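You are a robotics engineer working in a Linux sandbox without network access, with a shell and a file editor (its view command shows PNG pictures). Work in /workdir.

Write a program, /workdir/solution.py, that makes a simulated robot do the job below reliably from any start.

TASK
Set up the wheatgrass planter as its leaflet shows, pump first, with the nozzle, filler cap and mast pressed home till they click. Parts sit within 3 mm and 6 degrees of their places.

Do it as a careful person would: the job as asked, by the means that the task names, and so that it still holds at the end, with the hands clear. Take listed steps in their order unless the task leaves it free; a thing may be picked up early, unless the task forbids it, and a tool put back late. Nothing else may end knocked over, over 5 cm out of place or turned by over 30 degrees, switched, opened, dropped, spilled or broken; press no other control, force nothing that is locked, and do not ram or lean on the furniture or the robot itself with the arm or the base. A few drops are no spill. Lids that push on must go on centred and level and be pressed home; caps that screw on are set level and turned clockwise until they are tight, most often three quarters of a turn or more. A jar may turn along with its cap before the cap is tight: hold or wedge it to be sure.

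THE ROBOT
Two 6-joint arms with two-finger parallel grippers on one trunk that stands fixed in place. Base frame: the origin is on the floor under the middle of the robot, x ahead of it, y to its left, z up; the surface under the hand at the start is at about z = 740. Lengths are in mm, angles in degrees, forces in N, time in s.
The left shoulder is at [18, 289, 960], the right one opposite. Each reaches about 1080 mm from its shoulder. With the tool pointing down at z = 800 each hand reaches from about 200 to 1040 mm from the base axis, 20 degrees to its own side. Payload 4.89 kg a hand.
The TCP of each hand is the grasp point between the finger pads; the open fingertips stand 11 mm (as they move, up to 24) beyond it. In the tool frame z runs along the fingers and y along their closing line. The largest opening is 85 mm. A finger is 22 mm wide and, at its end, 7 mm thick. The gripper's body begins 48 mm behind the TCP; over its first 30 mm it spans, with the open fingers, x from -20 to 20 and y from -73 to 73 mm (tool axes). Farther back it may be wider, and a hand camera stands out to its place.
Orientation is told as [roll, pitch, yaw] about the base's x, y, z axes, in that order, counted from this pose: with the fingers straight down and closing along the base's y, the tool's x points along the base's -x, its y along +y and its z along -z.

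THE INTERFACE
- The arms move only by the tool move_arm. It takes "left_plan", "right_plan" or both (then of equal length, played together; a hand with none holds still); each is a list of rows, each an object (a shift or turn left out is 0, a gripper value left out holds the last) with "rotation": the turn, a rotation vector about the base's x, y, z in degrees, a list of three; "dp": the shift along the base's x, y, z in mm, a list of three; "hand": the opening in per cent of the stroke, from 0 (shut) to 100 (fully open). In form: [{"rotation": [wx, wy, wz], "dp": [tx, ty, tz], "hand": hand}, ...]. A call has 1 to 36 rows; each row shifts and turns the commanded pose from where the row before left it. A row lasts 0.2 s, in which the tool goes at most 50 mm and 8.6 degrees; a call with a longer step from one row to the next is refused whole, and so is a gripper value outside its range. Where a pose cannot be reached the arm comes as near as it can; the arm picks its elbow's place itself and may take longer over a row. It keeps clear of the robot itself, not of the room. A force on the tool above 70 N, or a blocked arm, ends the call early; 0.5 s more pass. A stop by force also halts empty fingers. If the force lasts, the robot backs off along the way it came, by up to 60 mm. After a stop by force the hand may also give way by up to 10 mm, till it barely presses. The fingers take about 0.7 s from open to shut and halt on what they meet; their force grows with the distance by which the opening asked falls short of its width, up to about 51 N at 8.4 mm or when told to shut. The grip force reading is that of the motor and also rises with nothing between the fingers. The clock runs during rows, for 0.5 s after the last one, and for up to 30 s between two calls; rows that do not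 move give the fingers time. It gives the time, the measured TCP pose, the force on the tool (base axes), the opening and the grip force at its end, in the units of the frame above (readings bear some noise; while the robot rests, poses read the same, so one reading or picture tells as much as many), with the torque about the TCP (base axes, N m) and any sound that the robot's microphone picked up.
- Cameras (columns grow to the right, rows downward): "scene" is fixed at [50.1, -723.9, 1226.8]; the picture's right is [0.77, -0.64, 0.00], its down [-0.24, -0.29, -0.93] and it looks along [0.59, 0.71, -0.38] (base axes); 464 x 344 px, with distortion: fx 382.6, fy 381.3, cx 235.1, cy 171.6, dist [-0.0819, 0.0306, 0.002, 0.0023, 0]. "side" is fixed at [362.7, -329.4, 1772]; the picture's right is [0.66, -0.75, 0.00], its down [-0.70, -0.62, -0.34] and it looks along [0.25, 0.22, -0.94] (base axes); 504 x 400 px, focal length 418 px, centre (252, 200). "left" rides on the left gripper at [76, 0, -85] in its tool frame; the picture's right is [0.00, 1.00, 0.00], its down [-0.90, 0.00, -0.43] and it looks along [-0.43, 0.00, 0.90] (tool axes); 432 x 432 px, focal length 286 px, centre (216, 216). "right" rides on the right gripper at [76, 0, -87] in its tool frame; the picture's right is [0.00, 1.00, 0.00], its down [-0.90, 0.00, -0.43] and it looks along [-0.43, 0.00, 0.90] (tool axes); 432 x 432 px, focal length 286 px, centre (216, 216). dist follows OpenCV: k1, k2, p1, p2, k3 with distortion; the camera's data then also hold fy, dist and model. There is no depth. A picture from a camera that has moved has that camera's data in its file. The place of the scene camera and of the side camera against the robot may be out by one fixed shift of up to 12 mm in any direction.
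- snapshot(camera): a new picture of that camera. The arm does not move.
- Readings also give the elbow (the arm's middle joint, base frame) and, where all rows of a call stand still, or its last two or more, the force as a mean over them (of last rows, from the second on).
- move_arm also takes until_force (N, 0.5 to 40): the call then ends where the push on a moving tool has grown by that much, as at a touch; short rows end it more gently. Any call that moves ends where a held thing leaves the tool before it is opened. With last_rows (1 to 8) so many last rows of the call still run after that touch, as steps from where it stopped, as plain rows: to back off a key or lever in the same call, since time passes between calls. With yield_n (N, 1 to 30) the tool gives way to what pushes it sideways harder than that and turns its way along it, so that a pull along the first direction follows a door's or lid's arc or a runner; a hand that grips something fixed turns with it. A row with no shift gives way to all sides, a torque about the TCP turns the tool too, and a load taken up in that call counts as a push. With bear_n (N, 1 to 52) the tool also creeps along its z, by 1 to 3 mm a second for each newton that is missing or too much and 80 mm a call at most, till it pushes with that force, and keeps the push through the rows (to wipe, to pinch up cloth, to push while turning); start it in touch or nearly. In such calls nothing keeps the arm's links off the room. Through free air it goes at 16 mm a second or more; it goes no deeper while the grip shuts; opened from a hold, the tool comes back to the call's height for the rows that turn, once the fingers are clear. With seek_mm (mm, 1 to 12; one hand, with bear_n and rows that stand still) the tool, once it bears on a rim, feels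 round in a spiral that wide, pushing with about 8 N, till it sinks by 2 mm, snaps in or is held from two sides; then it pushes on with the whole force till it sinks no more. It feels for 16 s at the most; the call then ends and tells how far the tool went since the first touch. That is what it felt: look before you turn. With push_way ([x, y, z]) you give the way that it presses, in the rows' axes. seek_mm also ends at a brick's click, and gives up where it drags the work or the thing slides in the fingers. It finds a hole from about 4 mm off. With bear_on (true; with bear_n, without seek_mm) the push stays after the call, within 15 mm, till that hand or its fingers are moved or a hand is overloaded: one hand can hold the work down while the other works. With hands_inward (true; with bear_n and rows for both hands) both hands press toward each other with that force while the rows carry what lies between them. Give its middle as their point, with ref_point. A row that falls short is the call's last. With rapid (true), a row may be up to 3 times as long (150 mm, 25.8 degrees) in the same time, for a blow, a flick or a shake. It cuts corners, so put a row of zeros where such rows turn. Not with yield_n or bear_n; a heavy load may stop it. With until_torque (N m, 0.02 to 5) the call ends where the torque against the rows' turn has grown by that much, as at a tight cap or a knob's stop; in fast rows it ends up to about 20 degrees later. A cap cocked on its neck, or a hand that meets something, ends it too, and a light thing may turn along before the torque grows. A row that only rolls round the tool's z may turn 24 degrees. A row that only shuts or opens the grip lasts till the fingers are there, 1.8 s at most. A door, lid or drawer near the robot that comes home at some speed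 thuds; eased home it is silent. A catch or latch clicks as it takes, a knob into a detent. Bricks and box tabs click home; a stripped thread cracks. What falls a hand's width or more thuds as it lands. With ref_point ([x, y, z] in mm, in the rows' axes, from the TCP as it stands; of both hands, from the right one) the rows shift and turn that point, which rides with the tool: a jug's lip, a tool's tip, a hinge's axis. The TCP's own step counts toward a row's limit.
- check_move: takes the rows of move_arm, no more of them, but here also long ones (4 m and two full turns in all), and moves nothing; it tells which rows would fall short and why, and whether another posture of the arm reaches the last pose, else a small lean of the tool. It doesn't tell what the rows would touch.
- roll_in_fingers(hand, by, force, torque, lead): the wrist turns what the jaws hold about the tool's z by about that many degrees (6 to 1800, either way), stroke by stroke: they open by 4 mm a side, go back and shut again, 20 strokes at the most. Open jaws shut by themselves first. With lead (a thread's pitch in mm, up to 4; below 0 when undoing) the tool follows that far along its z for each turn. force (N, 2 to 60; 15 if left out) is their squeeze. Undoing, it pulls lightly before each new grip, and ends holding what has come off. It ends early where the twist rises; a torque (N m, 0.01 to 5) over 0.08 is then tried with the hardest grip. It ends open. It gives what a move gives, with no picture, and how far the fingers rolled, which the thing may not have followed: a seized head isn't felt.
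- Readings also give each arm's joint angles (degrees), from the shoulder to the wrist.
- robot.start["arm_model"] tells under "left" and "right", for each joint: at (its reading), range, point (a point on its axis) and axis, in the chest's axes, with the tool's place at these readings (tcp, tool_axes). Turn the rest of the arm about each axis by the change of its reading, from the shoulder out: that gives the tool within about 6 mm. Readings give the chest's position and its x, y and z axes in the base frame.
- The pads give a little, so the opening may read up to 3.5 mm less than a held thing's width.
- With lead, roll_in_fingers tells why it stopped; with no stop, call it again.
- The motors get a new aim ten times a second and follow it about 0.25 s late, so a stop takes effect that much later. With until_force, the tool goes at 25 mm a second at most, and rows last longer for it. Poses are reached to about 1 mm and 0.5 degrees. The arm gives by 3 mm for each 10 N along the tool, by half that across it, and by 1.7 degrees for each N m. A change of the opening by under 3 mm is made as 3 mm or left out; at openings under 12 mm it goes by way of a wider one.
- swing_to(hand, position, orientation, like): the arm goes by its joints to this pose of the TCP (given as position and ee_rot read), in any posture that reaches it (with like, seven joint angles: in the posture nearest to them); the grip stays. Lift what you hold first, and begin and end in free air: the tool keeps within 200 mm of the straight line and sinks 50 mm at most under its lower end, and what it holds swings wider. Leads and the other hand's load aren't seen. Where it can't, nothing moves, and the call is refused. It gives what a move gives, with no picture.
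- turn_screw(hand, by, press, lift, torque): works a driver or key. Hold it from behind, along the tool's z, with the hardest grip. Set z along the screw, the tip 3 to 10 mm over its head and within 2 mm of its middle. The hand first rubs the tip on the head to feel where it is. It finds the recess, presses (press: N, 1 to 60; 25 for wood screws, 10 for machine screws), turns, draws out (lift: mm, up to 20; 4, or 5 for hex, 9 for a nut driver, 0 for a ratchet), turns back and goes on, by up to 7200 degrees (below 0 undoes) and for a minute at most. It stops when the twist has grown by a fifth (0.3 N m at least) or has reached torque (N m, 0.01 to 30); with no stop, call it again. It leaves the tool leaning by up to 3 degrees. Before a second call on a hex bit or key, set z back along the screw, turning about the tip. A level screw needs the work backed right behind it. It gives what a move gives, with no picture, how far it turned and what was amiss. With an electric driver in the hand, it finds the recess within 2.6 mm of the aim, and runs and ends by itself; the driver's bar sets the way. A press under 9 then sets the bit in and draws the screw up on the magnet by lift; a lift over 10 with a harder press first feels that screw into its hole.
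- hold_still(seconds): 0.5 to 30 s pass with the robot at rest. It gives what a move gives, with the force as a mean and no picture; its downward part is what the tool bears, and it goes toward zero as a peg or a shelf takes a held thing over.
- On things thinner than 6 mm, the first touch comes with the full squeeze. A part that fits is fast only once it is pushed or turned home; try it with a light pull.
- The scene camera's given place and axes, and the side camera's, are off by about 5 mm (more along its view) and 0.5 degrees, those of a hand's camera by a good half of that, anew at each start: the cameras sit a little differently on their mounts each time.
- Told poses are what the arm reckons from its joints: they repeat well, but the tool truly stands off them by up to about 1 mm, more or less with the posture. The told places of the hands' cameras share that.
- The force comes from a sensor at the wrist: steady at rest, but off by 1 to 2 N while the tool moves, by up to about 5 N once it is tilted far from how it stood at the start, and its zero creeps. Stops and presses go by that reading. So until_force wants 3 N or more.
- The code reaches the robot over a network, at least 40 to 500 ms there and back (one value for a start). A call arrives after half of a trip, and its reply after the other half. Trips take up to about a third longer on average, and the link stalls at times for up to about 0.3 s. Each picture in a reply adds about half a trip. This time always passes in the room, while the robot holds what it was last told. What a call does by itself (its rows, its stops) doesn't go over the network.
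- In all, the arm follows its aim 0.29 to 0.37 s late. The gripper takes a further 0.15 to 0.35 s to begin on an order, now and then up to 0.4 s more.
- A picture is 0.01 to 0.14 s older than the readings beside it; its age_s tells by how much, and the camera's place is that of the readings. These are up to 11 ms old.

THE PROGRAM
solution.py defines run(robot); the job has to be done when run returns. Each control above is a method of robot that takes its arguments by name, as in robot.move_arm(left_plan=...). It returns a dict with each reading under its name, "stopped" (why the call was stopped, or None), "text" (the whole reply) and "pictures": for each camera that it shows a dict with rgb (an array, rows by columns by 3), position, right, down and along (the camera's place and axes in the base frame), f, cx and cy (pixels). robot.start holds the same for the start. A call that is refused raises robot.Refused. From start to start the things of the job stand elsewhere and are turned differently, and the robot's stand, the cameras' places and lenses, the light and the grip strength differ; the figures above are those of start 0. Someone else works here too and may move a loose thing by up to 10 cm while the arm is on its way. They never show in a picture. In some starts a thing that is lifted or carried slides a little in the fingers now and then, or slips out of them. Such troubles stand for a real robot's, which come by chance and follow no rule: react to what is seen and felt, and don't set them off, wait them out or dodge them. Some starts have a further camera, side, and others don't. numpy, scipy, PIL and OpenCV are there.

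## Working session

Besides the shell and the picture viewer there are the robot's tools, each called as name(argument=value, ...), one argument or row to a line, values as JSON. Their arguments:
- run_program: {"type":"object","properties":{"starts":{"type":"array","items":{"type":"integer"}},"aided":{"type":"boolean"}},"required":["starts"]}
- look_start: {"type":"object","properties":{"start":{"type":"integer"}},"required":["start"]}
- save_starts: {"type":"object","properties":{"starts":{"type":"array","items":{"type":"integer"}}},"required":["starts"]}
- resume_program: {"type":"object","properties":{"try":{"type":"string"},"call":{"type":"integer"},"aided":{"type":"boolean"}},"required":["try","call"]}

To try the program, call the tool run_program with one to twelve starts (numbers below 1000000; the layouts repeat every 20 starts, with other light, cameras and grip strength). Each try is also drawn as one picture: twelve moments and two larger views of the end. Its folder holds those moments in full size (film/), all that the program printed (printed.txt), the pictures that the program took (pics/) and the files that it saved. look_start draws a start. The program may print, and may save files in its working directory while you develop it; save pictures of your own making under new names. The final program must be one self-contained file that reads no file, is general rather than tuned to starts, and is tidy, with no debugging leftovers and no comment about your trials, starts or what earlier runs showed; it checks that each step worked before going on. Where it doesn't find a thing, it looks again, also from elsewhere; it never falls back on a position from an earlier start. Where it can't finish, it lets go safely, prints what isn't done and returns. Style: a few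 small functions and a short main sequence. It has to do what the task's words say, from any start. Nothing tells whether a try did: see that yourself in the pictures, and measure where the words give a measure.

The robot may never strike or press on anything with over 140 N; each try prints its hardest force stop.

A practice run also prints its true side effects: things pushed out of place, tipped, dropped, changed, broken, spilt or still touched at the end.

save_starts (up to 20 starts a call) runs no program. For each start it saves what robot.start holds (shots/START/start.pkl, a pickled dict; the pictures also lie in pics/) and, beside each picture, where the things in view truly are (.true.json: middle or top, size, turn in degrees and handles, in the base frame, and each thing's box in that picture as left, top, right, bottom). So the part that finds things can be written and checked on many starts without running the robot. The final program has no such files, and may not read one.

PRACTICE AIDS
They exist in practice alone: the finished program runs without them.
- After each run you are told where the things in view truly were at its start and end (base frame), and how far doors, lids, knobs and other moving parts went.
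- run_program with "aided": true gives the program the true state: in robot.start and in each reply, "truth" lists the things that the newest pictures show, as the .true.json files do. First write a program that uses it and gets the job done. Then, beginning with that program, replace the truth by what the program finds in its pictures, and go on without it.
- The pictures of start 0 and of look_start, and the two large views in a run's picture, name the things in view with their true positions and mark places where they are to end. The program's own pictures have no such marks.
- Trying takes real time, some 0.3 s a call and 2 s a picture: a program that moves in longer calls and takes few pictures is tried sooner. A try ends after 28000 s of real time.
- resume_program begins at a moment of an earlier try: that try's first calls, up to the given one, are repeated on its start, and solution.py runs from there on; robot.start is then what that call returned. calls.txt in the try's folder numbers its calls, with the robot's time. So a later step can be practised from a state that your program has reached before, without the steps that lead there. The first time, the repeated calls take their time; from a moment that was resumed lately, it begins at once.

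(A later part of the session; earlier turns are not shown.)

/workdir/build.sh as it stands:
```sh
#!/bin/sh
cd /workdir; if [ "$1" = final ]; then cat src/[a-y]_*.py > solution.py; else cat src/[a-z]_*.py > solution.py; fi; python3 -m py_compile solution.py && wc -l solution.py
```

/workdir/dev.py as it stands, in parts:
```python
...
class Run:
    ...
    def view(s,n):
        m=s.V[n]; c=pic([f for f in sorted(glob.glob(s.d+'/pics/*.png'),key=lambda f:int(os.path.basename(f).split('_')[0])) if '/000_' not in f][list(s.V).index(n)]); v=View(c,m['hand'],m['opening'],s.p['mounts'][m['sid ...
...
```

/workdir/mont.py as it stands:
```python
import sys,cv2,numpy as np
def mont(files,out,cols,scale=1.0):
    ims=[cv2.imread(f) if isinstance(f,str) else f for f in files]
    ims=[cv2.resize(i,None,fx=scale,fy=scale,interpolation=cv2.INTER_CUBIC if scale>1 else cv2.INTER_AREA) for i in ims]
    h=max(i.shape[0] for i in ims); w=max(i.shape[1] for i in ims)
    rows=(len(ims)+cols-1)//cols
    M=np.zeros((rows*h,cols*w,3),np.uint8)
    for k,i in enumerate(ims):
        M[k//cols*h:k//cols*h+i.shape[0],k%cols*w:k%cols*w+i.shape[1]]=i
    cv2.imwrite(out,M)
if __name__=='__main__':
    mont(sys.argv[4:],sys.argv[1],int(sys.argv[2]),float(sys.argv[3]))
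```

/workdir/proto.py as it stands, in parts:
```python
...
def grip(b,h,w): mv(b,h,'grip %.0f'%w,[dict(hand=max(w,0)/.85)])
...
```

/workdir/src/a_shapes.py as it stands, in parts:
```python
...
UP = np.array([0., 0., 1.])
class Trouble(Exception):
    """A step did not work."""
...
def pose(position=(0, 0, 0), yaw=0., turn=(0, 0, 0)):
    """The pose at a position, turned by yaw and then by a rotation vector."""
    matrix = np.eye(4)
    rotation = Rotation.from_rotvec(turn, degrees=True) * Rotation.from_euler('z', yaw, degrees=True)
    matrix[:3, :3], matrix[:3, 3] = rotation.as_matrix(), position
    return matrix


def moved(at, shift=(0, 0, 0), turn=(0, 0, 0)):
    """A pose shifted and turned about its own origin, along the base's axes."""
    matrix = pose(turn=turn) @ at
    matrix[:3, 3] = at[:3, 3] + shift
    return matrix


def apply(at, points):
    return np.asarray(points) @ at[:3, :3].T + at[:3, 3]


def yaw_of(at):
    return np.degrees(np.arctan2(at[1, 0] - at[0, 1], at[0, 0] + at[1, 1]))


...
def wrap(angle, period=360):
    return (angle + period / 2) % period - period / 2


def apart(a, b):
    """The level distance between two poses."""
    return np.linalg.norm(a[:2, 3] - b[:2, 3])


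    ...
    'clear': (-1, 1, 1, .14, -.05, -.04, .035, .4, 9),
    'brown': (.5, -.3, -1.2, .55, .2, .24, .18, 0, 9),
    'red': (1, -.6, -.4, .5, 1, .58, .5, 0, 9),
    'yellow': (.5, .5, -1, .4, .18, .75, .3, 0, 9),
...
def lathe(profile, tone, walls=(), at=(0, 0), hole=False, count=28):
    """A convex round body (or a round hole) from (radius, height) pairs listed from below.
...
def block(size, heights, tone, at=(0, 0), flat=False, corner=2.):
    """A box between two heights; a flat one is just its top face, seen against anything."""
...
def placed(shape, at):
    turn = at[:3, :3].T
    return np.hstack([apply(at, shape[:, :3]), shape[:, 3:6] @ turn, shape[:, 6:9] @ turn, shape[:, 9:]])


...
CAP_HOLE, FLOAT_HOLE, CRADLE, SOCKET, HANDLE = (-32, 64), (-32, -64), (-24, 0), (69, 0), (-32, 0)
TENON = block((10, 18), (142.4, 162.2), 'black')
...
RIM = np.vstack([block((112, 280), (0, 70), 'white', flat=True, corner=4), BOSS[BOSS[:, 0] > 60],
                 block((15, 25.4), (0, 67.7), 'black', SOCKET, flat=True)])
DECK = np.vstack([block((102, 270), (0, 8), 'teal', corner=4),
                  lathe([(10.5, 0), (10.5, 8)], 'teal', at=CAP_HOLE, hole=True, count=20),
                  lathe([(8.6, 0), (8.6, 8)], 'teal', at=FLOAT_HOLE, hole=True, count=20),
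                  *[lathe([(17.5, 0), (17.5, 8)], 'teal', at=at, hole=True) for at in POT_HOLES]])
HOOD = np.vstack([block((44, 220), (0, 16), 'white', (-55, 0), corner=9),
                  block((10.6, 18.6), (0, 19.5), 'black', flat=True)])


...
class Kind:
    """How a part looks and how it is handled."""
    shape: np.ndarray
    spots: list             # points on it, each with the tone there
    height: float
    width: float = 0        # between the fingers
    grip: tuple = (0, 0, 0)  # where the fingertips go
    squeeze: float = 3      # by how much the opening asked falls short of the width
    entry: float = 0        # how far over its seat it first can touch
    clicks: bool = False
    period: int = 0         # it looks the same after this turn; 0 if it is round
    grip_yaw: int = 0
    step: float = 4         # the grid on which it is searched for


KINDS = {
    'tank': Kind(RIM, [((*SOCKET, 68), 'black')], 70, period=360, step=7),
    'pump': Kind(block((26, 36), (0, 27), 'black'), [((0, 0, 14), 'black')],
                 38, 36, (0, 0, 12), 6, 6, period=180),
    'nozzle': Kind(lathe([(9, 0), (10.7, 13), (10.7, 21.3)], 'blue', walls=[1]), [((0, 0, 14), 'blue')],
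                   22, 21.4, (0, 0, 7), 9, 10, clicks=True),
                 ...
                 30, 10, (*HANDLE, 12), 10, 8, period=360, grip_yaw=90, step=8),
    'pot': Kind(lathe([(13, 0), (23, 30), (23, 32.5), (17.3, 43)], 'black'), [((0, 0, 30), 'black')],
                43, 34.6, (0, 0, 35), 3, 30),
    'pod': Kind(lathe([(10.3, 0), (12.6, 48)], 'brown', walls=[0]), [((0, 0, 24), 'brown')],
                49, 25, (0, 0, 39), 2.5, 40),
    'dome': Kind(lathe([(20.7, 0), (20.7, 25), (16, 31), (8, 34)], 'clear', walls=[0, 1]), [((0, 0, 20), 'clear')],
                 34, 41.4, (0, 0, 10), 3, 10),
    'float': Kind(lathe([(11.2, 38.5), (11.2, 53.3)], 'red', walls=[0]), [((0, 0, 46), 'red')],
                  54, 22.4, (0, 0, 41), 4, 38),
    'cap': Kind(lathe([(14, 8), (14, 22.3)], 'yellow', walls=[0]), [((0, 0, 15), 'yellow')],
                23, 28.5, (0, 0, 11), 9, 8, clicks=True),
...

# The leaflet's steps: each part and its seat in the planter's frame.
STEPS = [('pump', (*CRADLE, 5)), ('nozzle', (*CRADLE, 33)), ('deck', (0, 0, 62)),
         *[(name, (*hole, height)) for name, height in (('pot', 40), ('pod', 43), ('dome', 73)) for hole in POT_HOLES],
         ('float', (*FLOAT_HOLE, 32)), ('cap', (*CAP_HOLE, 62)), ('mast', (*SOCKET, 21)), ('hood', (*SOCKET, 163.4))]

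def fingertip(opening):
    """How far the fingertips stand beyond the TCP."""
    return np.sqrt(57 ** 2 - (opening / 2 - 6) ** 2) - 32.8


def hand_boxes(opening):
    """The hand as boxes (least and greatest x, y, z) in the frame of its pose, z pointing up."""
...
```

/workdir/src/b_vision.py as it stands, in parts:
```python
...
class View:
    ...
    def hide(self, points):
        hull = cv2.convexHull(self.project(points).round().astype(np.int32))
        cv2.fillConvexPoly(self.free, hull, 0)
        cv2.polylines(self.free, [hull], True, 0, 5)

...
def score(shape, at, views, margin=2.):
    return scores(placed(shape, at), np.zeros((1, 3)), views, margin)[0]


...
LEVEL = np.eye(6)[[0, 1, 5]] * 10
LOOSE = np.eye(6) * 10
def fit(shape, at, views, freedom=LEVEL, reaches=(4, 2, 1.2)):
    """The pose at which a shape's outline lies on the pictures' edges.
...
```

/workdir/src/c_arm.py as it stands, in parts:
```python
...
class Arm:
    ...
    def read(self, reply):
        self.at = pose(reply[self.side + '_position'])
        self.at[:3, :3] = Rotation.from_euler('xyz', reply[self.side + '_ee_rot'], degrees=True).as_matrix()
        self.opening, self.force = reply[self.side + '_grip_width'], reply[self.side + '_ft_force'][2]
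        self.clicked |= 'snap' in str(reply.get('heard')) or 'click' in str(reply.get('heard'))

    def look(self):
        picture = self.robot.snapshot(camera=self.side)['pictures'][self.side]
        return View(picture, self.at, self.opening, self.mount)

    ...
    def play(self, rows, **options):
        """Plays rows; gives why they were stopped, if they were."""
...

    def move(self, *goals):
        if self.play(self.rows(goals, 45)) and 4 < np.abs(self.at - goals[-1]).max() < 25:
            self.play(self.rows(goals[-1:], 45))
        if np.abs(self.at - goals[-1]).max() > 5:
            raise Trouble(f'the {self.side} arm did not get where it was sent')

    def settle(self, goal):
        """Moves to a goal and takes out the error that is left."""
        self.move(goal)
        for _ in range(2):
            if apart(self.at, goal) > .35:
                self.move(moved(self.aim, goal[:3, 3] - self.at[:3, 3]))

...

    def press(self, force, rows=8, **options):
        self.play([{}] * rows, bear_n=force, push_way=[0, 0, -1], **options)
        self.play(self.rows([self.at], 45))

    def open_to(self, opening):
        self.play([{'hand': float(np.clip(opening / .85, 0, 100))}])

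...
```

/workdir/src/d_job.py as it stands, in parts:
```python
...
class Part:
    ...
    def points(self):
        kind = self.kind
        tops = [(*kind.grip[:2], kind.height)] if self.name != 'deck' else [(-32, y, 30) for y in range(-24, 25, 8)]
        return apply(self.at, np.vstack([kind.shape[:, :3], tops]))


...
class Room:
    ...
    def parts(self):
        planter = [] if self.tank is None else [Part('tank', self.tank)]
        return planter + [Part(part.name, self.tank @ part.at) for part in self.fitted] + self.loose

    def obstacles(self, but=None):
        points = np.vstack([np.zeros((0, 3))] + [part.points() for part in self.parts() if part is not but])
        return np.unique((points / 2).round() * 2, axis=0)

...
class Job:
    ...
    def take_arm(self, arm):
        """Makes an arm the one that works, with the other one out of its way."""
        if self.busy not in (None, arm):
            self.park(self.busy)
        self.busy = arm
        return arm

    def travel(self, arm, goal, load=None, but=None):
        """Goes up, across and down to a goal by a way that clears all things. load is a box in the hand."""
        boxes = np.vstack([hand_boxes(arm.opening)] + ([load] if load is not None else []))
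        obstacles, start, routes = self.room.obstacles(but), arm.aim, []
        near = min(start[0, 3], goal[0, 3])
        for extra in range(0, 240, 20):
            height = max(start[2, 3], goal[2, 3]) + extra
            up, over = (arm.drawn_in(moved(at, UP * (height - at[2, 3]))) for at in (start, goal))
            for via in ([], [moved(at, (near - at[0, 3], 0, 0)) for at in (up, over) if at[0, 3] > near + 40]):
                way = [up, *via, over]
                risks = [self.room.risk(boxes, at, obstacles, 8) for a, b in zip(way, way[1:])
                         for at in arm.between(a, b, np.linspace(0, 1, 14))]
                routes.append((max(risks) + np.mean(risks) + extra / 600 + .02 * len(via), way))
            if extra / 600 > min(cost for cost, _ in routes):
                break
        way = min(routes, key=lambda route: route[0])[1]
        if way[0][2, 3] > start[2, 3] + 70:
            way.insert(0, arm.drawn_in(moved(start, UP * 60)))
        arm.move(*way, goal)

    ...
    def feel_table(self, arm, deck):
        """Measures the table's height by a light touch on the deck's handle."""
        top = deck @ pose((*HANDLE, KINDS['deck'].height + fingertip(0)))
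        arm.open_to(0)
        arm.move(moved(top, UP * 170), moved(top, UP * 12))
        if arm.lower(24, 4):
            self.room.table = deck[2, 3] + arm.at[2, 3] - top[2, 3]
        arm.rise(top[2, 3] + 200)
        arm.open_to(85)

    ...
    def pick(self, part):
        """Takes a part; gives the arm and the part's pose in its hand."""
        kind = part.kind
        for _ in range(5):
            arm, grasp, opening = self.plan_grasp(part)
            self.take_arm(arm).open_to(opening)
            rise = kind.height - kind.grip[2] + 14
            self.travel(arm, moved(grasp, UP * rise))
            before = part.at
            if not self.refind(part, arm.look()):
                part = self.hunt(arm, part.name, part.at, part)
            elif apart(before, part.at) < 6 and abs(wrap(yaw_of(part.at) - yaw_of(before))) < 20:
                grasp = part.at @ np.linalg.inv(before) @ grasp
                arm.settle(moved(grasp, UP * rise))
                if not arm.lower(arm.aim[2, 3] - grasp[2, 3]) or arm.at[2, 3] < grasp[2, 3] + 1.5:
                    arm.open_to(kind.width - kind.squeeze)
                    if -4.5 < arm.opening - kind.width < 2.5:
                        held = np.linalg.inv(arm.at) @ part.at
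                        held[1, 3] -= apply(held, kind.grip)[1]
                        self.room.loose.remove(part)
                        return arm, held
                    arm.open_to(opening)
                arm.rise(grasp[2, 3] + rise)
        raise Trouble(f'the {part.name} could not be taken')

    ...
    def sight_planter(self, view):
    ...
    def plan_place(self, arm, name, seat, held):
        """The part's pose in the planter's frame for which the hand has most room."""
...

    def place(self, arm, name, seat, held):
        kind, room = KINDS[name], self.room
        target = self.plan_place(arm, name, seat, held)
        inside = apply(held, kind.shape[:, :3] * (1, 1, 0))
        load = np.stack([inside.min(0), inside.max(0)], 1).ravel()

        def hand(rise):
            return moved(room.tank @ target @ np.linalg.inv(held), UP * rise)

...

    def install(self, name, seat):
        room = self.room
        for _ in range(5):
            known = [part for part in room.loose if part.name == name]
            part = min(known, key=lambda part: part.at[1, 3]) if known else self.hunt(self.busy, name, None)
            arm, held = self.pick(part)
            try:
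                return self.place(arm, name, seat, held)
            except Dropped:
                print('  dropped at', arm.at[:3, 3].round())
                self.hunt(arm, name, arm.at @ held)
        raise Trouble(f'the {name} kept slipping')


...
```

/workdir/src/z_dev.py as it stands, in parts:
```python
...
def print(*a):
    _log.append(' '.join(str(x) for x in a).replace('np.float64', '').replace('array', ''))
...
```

View /workdir/v/a.png

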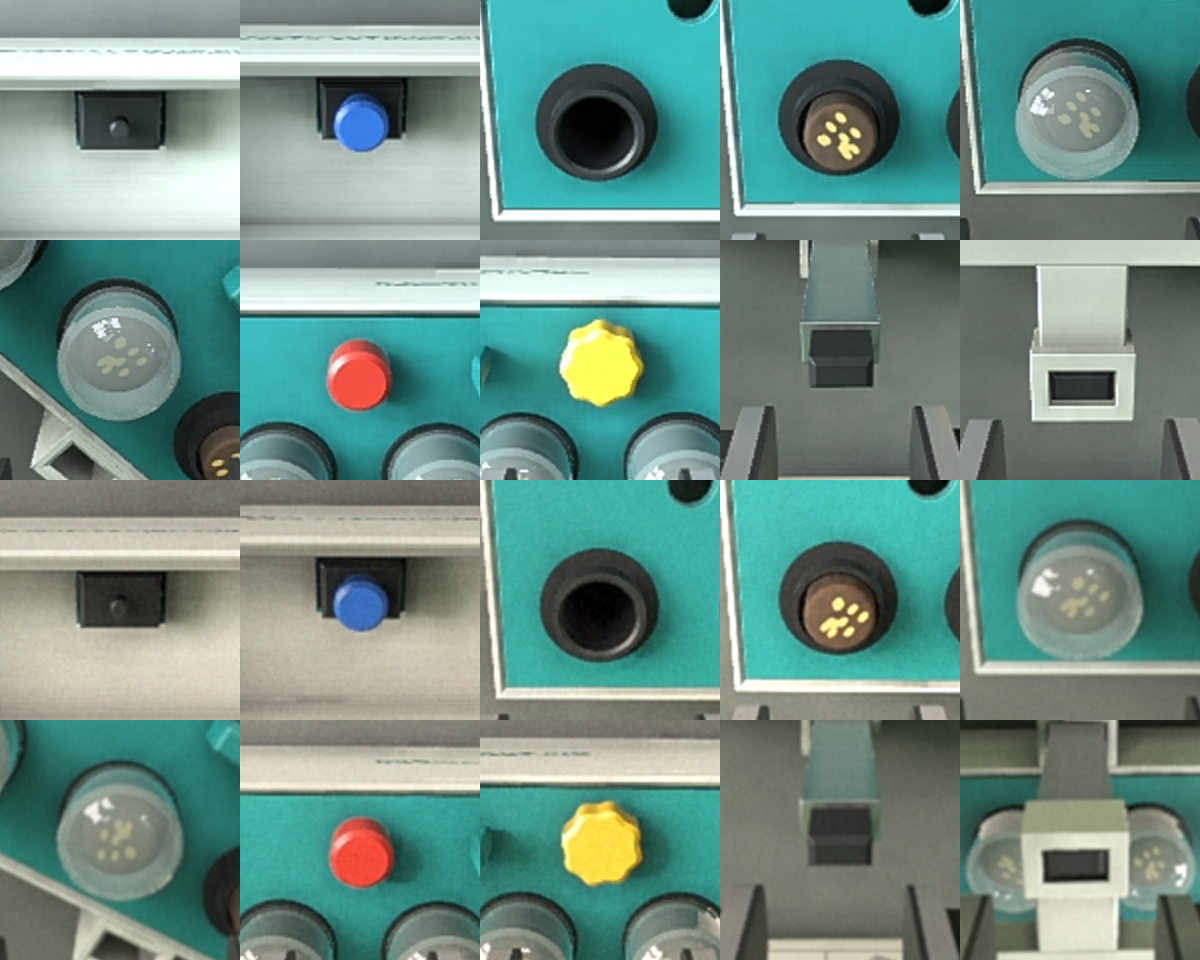

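```bash
cd /workdir && python3 - <<'E'
import re
s=open('src/a_shapes.py').read()
s=s.replace("""    'brown': (.5, -.3, -1.2, .55, .2, .24, .18, 0, 9),
""","""    'milky': (1, 0, 0, .3, -.1, -.08, .2, .4, 9),
    'brown': (.5, -.3, -1.2, .55, .2, .24, .18, 0, 9),
    'warm': (1, 0, -1, .25, .22, .3, .25, 0, 9),
""")
s=s.replace("""HOOD = np.vstack([block((44, 220), (0, 16), 'white', (-55, 0), corner=9),
                  block((10.6, 18.6), (0, 19.5), 'black', flat=True)])
""","""SLEEVE = block((20.5, 28.7), (0, 21.5), 'white')
HOOD = np.vstack([block((43.6, 219.2), (1, 16), 'white', (-55.2, 0), corner=9), SLEEVE[SLEEVE[:, 0] > -8],
                  block((10.3, 18.4), (0, 21.4), 'black', flat=True)])
DOME = [(20.4, 0), (21, 24.2), (15.2, 31), (8, 34)]
""")
s=s.replace("block((26, 36), (0, 27), 'black')","block((25.1, 35.7), (0, 25.8), 'black')")
s=s.replace("lathe([(9, 0), (10.7, 13), (10.7, 21.3)], 'blue', walls=[1])","lathe([(9, 0), (10.75, 13), (10.75, 18.5), (8.6, 21.5)], 'blue', walls=[1])")
s=s.replace("[(13, 0), (23, 30), (23, 32.5), (17.3, 43)]","[(13.1, 0), (22.8, 30), (22.8, 33.3), (17, 43.2)]")
s=s.replace("[(10.3, 0), (12.6, 48)]","[(9.4, 0), (12.6, 47.8)]")
s=s.replace("lathe([(20.7, 0), (20.7, 25), (16, 31), (8, 34)], 'clear'","lathe(DOME, 'clear'")
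s=s.replace("[(11.2, 38.5), (11.2, 53.3)]","[(11.15, 38.7), (11.15, 52.6)]")
s=s.replace("[(14, 8), (14, 22.3)]","[(13.8, 7.9), (13.8, 21.3)]")
s=s.replace("(*SOCKET, 21)), ('hood', (*SOCKET, 163.4))","(*SOCKET, 27.5)), ('hood', (*SOCKET, 170))")
open('src/a_shapes.py','w').write(s)
E
cat > t8.py <<'E'
from dev import *
TOP={'pump':block((25.1,35.7),(0,25.8),'black',flat=True),'pot':lathe([(22.8,30),(22.8,33.3),(17,43.2)],'black'),
 'pod':lathe([(12.3,42),(12.6,47.8)],'warm'),'dome':lathe(DOME,'milky',walls=[0,1]),'mast':TENON}
TOP['pump2']=KINDS['pump'].shape[KINDS['pump'].shape[:,2]>20]
for r in ('011_start21','011_start22'):
    R=Run(r); log=open(R.d+'/log.txt').read().split('\n')
    k=0; prev=None
    for c in R.calls:
        if c['name']=='snapshot' and c['log']+1<len(log) and 'seated' in log[c['log']+1]:
            name,seat=STEPS[k]; k+=1
            v=R.view(c['n']); tank=dict(v.parts[:1])['tank']
            sh=np.vstack([RIM, placed(DECK, pose(UP * 62))]) if k>2 else RIM
            t2=fit(sh,tank,[v]); ts=score(sh,t2,[v])
            out=''
            for nm in ([name,'pump2'] if name=='pump' else [name]):
              S=TOP.get(nm,KINDS[name].shape); at=t2@pose(seat)
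              f=fit(S,at,[v],LEVEL[:3 if KINDS[name].period else 2],(3,1.5))
              out+=' | %.2f fit %.2f'%(score(S,at,[v]),score(S,f,[v]))+str((f-at)[:2,3].round(1))+' %.1f'%wrap(yaw_of(f)-yaw_of(at))
              if prev is not None:
                f=fit(S,at,[prev],LEVEL[:3 if KINDS[name].period else 2],(3,1.5)); out+=' neg %.2f'%score(S,f,[prev])
            print(name,'tank %.2f'%ts,(t2-tank)[:2,3].round(1),out)
            prev=v
E
python3 t8.py
```

```text
pump tank 0.65 [0.4 0.1]  | 0.63 fit 0.75[-2.1 -1.8] 0.0 | 0.61 fit 0.65[-0.4 -1.8] 0.8
nozzle tank 0.72 [ 0.2 -0. ]  | 0.91 fit 0.92[ 0.9 -0.5] 0.0 neg 0.00
deck tank 0.93 [ 0.4 -0. ]  | 1.00 fit 1.00[0.2 0. ] -0.0 neg 0.00
pot tank 0.82 [-0.8 -0.5]  | 0.75 fit 0.95[-0.1 -1. ] 0.0 neg 0.00
pot tank 0.77 [ 0.3 -0.3]  | 0.81 fit 0.94[ 0.4 -0.4] 0.0 neg 0.00
pot tank 0.69 [-0.1  0. ]  | 0.92 fit 0.89[0.1 0.3] 0.0 neg 0.00
pot tank 0.63 [0.3 0.1]  | 0.87 fit 0.93[-0.6  0.1] 0.0 neg 0.00
pod tank 0.60 [-0.1  0.1]  | 1.00 fit 0.99[ 1.2 -0.3] 0.0 neg 0.00
pod tank 0.61 [0.2 0.1]  | 1.00 fit 0.99[ 1.4 -1.1] 0.0 neg 0.01
pod tank 0.59 [0.2 0.1]  | 1.00 fit 0.96[ 1.5 -0.7] 0.0 neg 0.01
pod tank 0.63 [-0.1 -0. ]  | 1.00 fit 1.00[ 1.4 -0.2] 0.0 neg 0.03
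dome tank 0.61 [0.  0.3]  | 0.80 fit 0.84[-0.5 -1.4] 0.0 neg 0.00
dome tank 0.63 [ 0.3 -0.1]  | 0.99 fit 0.99[ 0.  -0.3] 0.0 neg 0.00
dome tank 0.63 [0.1 0.2]  | 0.83 fit 0.80[ 0.2 -1. ] 0.0 neg 0.00
dome tank 0.63 [ 0.1 -0.1]  | 0.96 fit 0.96[ 0.4 -0.8] 0.0 neg 0.00
float tank 0.42 [ 0.1 -0. ]  | 0.79 fit 0.89[ 0.5 -0.9] 0.0 neg 0.00
cap tank 0.34 [0.7 0.3]  | 0.87 fit 0.87[-0.8 -0.5] 0.0 neg 0.00
mast tank 0.40 [-0.   0.1]  | 0.99 fit 0.89[-0.6 -0. ] 0.0 neg 0.00
hood tank 0.17 [1.  0.7]  | 0.95 fit 0.95[ 0.1 -0.2] 0.2 neg 0.13
pump tank 0.78 [-0.2  0.1]  | 0.78 fit 0.81[-1.3 -2. ] -0.1 | 0.68 fit 0.76[-0.6 -1.9] 0.5
nozzle tank 0.74 [ 0.2 -0.2]  | 0.99 fit 0.99[ 0.5 -0.1] 0.0 neg 0.00
deck tank 0.94 [-0.1 -0.3]  | 1.00 fit 1.00[-0.2  0. ] 0.0 neg 0.00
pot tank 0.81 [-0.1 -0. ]  | 0.70 fit 1.00[ 0.6 -0.8] 0.0 neg 0.00
pot tank 0.77 [0.2 0.1]  | 0.55 fit 0.98[ 1.  -0.6] 0.0 neg 0.00
pot tank 0.69 [0.  0.3]  | 0.82 fit 0.95[ 0.2 -0.6] 0.0 neg 0.00
pot tank 0.63 [-0.  0.]  | 0.99 fit 0.99[-0.  -0.2] 0.0 neg 0.00
pod tank 0.61 [-0.2 -0.1]  | 1.00 fit 0.98[ 1.3 -0.8] 0.0 neg 0.00
pod tank 0.60 [-0.   0.2]  | 1.00 fit 0.98[ 2.2 -1.1] 0.0 neg 0.02
pod tank 0.59 [-0.1  0. ]  | 1.00 fit 1.00[ 1.6 -0.9] 0.0 neg 0.05
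pod tank 0.64 [-0.1 -0. ]  | 1.00 fit 1.00[ 1.7 -0.5] 0.0 neg 0.02
dome tank 0.63 [-0.  -0.1]  | 0.82 fit 0.75[ 1.  -0.1] 0.0 neg 0.00
dome tank 0.63 [0.  0.5]  | 0.86 fit 0.89[ 0.1 -0.7] 0.0 neg 0.00
dome tank 0.62 [0.  0.1]  | 0.83 fit 0.78[ 0.3 -0.5] 0.0 neg 0.00
dome tank 0.60 [-0.  0.]  | 0.94 fit 0.94[ 0.1 -0.8] 0.0 neg 0.00
float tank 0.43 [-0.3 -0.1]  | 0.88 fit 0.92[ 0.2 -0.5] 0.0 neg 0.00
cap tank 0.32 [0.2 0. ]  | 0.87 fit 0.89[ 0.1 -0.3] 0.0 neg 0.00
mast tank 0.40 [ 0.2 -0. ]  | 0.98 fit 0.97[-0.8  0. ] -0.0 neg 0.00
hood tank 0.31 [1.1 1. ]  | 0.73 fit 0.73[-0.6  1. ] -1.0 neg 0.12
```

```bash
cd /workdir && cp -r src src_v1 && python3 - <<'E'
s=open('src/a_shapes.py').read()
s=s.replace("""    step: float = 4         # the grid on which it is searched for
""","""    step: float = 4         # the grid on which it is searched for
""")
s=s.replace("""# The leaflet's steps""","""# What shows of a part in its seat, where that is not its whole shape.
SEATED = {'pump': block((25.1, 35.7), (0, 25.8), 'black', flat=True),
          'pot': lathe([(22.8, 30), (22.8, 33.3), (17, 43.2)], 'black'),
          'pod': lathe([(12.3, 46), (12.3, 47.8)], 'warm'),
          'dome': lathe(DOME, 'milky', walls=[0, 1]),
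          'mast': TENON}

# The leaflet's steps""")
open('src/a_shapes.py','w').write(s)

s=open('src/c_arm.py').read()
a=s.index("    def move(self, *goals):"); b=s.index("    def press(")
s=s[:a]+'''    def move(self, *goals, opening=None):
        rows = self.rows(goals, 45)
        if opening is not None:
            rows[0]['hand'] = min(opening / .85, 100)
        if self.play(rows) and 4 < np.abs(self.at - goals[-1]).max() < 25:
            self.play(self.rows(goals[-1:], 45))
        if np.abs(self.at - goals[-1]).max() > 5:
            raise Trouble(f'the {self.side} arm did not get where it was sent')

    def lower(self, depth, force=5):
        """Goes down by a depth at most, and tells whether it touched something on the way."""
        count = int(depth / 4) + 1
        return bool(self.play([{'dp': [0, 0, -depth / count]}] * count, until_force=force))

'''+s[b:]
open('src/c_arm.py','w').write(s)

s=open('src/d_job.py').read()
s=s.replace("def travel(self, arm, goal, load=None, but=None):","def travel(self, arm, goal, load=None, opening=None):")
s=s.replace("self.room.obstacles(but), arm.aim, []","self.room.obstacles(), arm.aim, []")
s=s.replace("hand_boxes(arm.opening)] + (","hand_boxes(opening or arm.opening)] + (")
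s=s.replace("arm.move(*way, goal)","arm.move(*way, goal, opening=opening)")
s=s.replace("""        arm.open_to(0)
        arm.move(moved(top, UP * 170), moved(top, UP * 12))""","""        arm.move(moved(top, UP * 170), moved(top, UP * 12), opening=0)""")
s=s.replace("""        arm.rise(top[2, 3] + 200)
        arm.open_to(85)""","""        arm.move(moved(top, UP * 200), opening=85)""")
s=s.replace("""            self.take_arm(arm).open_to(opening)
            rise = kind.height - kind.grip[2] + 14
            self.travel(arm, moved(grasp, UP * rise))""","""            rise = kind.height - kind.grip[2] + 14
            self.travel(self.take_arm(arm), moved(grasp, UP * rise), opening=opening)""")
s=s.replace("arm.settle(moved(grasp, UP * rise))","arm.move(moved(grasp, UP * rise))")
a=s.index("    def place(self"); b=s.index("    def install(")
s=s[:a]+'''    def regard(self, arm, name, held, view):
        """The pose of a held part, corrected for a slide between the fingers."""
        shape, at = SEATED[name] if name == 'mast' else KINDS[name].shape, arm.at @ held
        seen = fit(shape, at, [view], LOOSE[2:3], (10, 3, 1.5))
        before, after = score(shape, at, [view]), score(shape, seen, [view])
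        print('  HELD', held.round(3).tolist())
        print(f'  held {before:.2f} {after:.2f} {seen[2, 3] - at[2, 3]:.1f}')
        return np.linalg.inv(arm.at) @ seen if seen[2, 3] < at[2, 3] - 1.5 and after > max(before + .1, .5) else held

    def is_seated(self, part, view):
        shape, at = SEATED.get(part.name, part.kind.shape), self.room.tank @ part.at
        seen = fit(shape, at, [view], LEVEL[:3 if part.kind.period else 2], (3, 1.5))
        print(f'  seated {score(shape, seen, [view]):.2f}', (seen - at)[:2, 3].round(1))
        return score(shape, seen, [view]) > .5 and apart(seen, at) < 3.5

    def press_home(self, arm, part):
        """Presses a part with the shut fingertips."""
        top = moved(arm.aim, (self.room.tank @ part.at)[:3, 3] + UP * (part.kind.height + fingertip(0)) - arm.aim[:3, 3])
        arm.move(moved(top, UP * 40), moved(top, UP * 22), opening=0)
        arm.lower(26)
        print('  top touch', (arm.at - top)[:3, 3].round(1))
        arm.press(50, 12)
        print('  top press', arm.clicked, (arm.at - top)[:3, 3].round(1))
        arm.rise(max(self.room.table + 190, top[2, 3] + 30))

    def place(self, arm, name, seat, held):
        kind, room = KINDS[name], self.room
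        target = self.plan_place(arm, name, seat, held)
        inside = apply(held, kind.shape[:, :3] * (1, 1, 0))
        load = np.stack([inside.min(0), inside.max(0)], 1).ravel()

        def hand(rise):
            return moved(room.tank @ target @ np.linalg.inv(held), UP * rise)

        def gap():
            return arm.at[2, 3] - hand(0)[2, 3]

        rise = max(kind.entry + 25, room.table + 190 - hand(0)[2, 3])
        self.travel(arm, moved(hand(rise), (115 * (name == 'deck'), 0, 0)), load)
        view = arm.look()
        held = self.regard(arm, name, held, view)
        view.hide(Part(name, arm.at @ held).points())
        if name != 'hood':
            self.sight_planter(view)
        arm.move(moved(hand(0), UP * (arm.aim[2, 3] - hand(0)[2, 3])), hand(kind.entry + 14))
        arm.clicked = False
        touched = arm.lower(kind.entry + 19)
        print('  touch', touched, (arm.at - hand(0))[:3, 3].round(1))
        if kind.clicks or gap() > 2.5:
            arm.press(35 if kind.clicks else 8, 10)
            print('  press', arm.clicked, (arm.at - hand(0))[:3, 3].round(1))
        if not arm.clicked and gap() > 2.5:
            held = self.regard(arm, name, held, arm.look())
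        if not arm.clicked and gap() > (12 if name == 'nozzle' else 2.5):
            arm.press(35 if kind.clicks else 9, 10, seek_mm=4)
            print('  seek', arm.clicked, (arm.at - hand(0))[:3, 3].round(1))
        arm.open_to(kind.width + 7)
        arm.rise(max(room.table + 190, hand(kind.height - kind.grip[2] + 30)[2, 3]))
        part = Part(name, target)
        if kind.clicks and not arm.clicked:
            self.press_home(arm, part)
        room.fitted.append(part)
        view = arm.look()
        seated = self.is_seated(part, view)
        if name not in ('mast', 'hood'):
            self.sight_planter(view)

'''+s[b:]
open('src/d_job.py','w').write(s)
E
./build.sh
```

```text
992 solution.py
```

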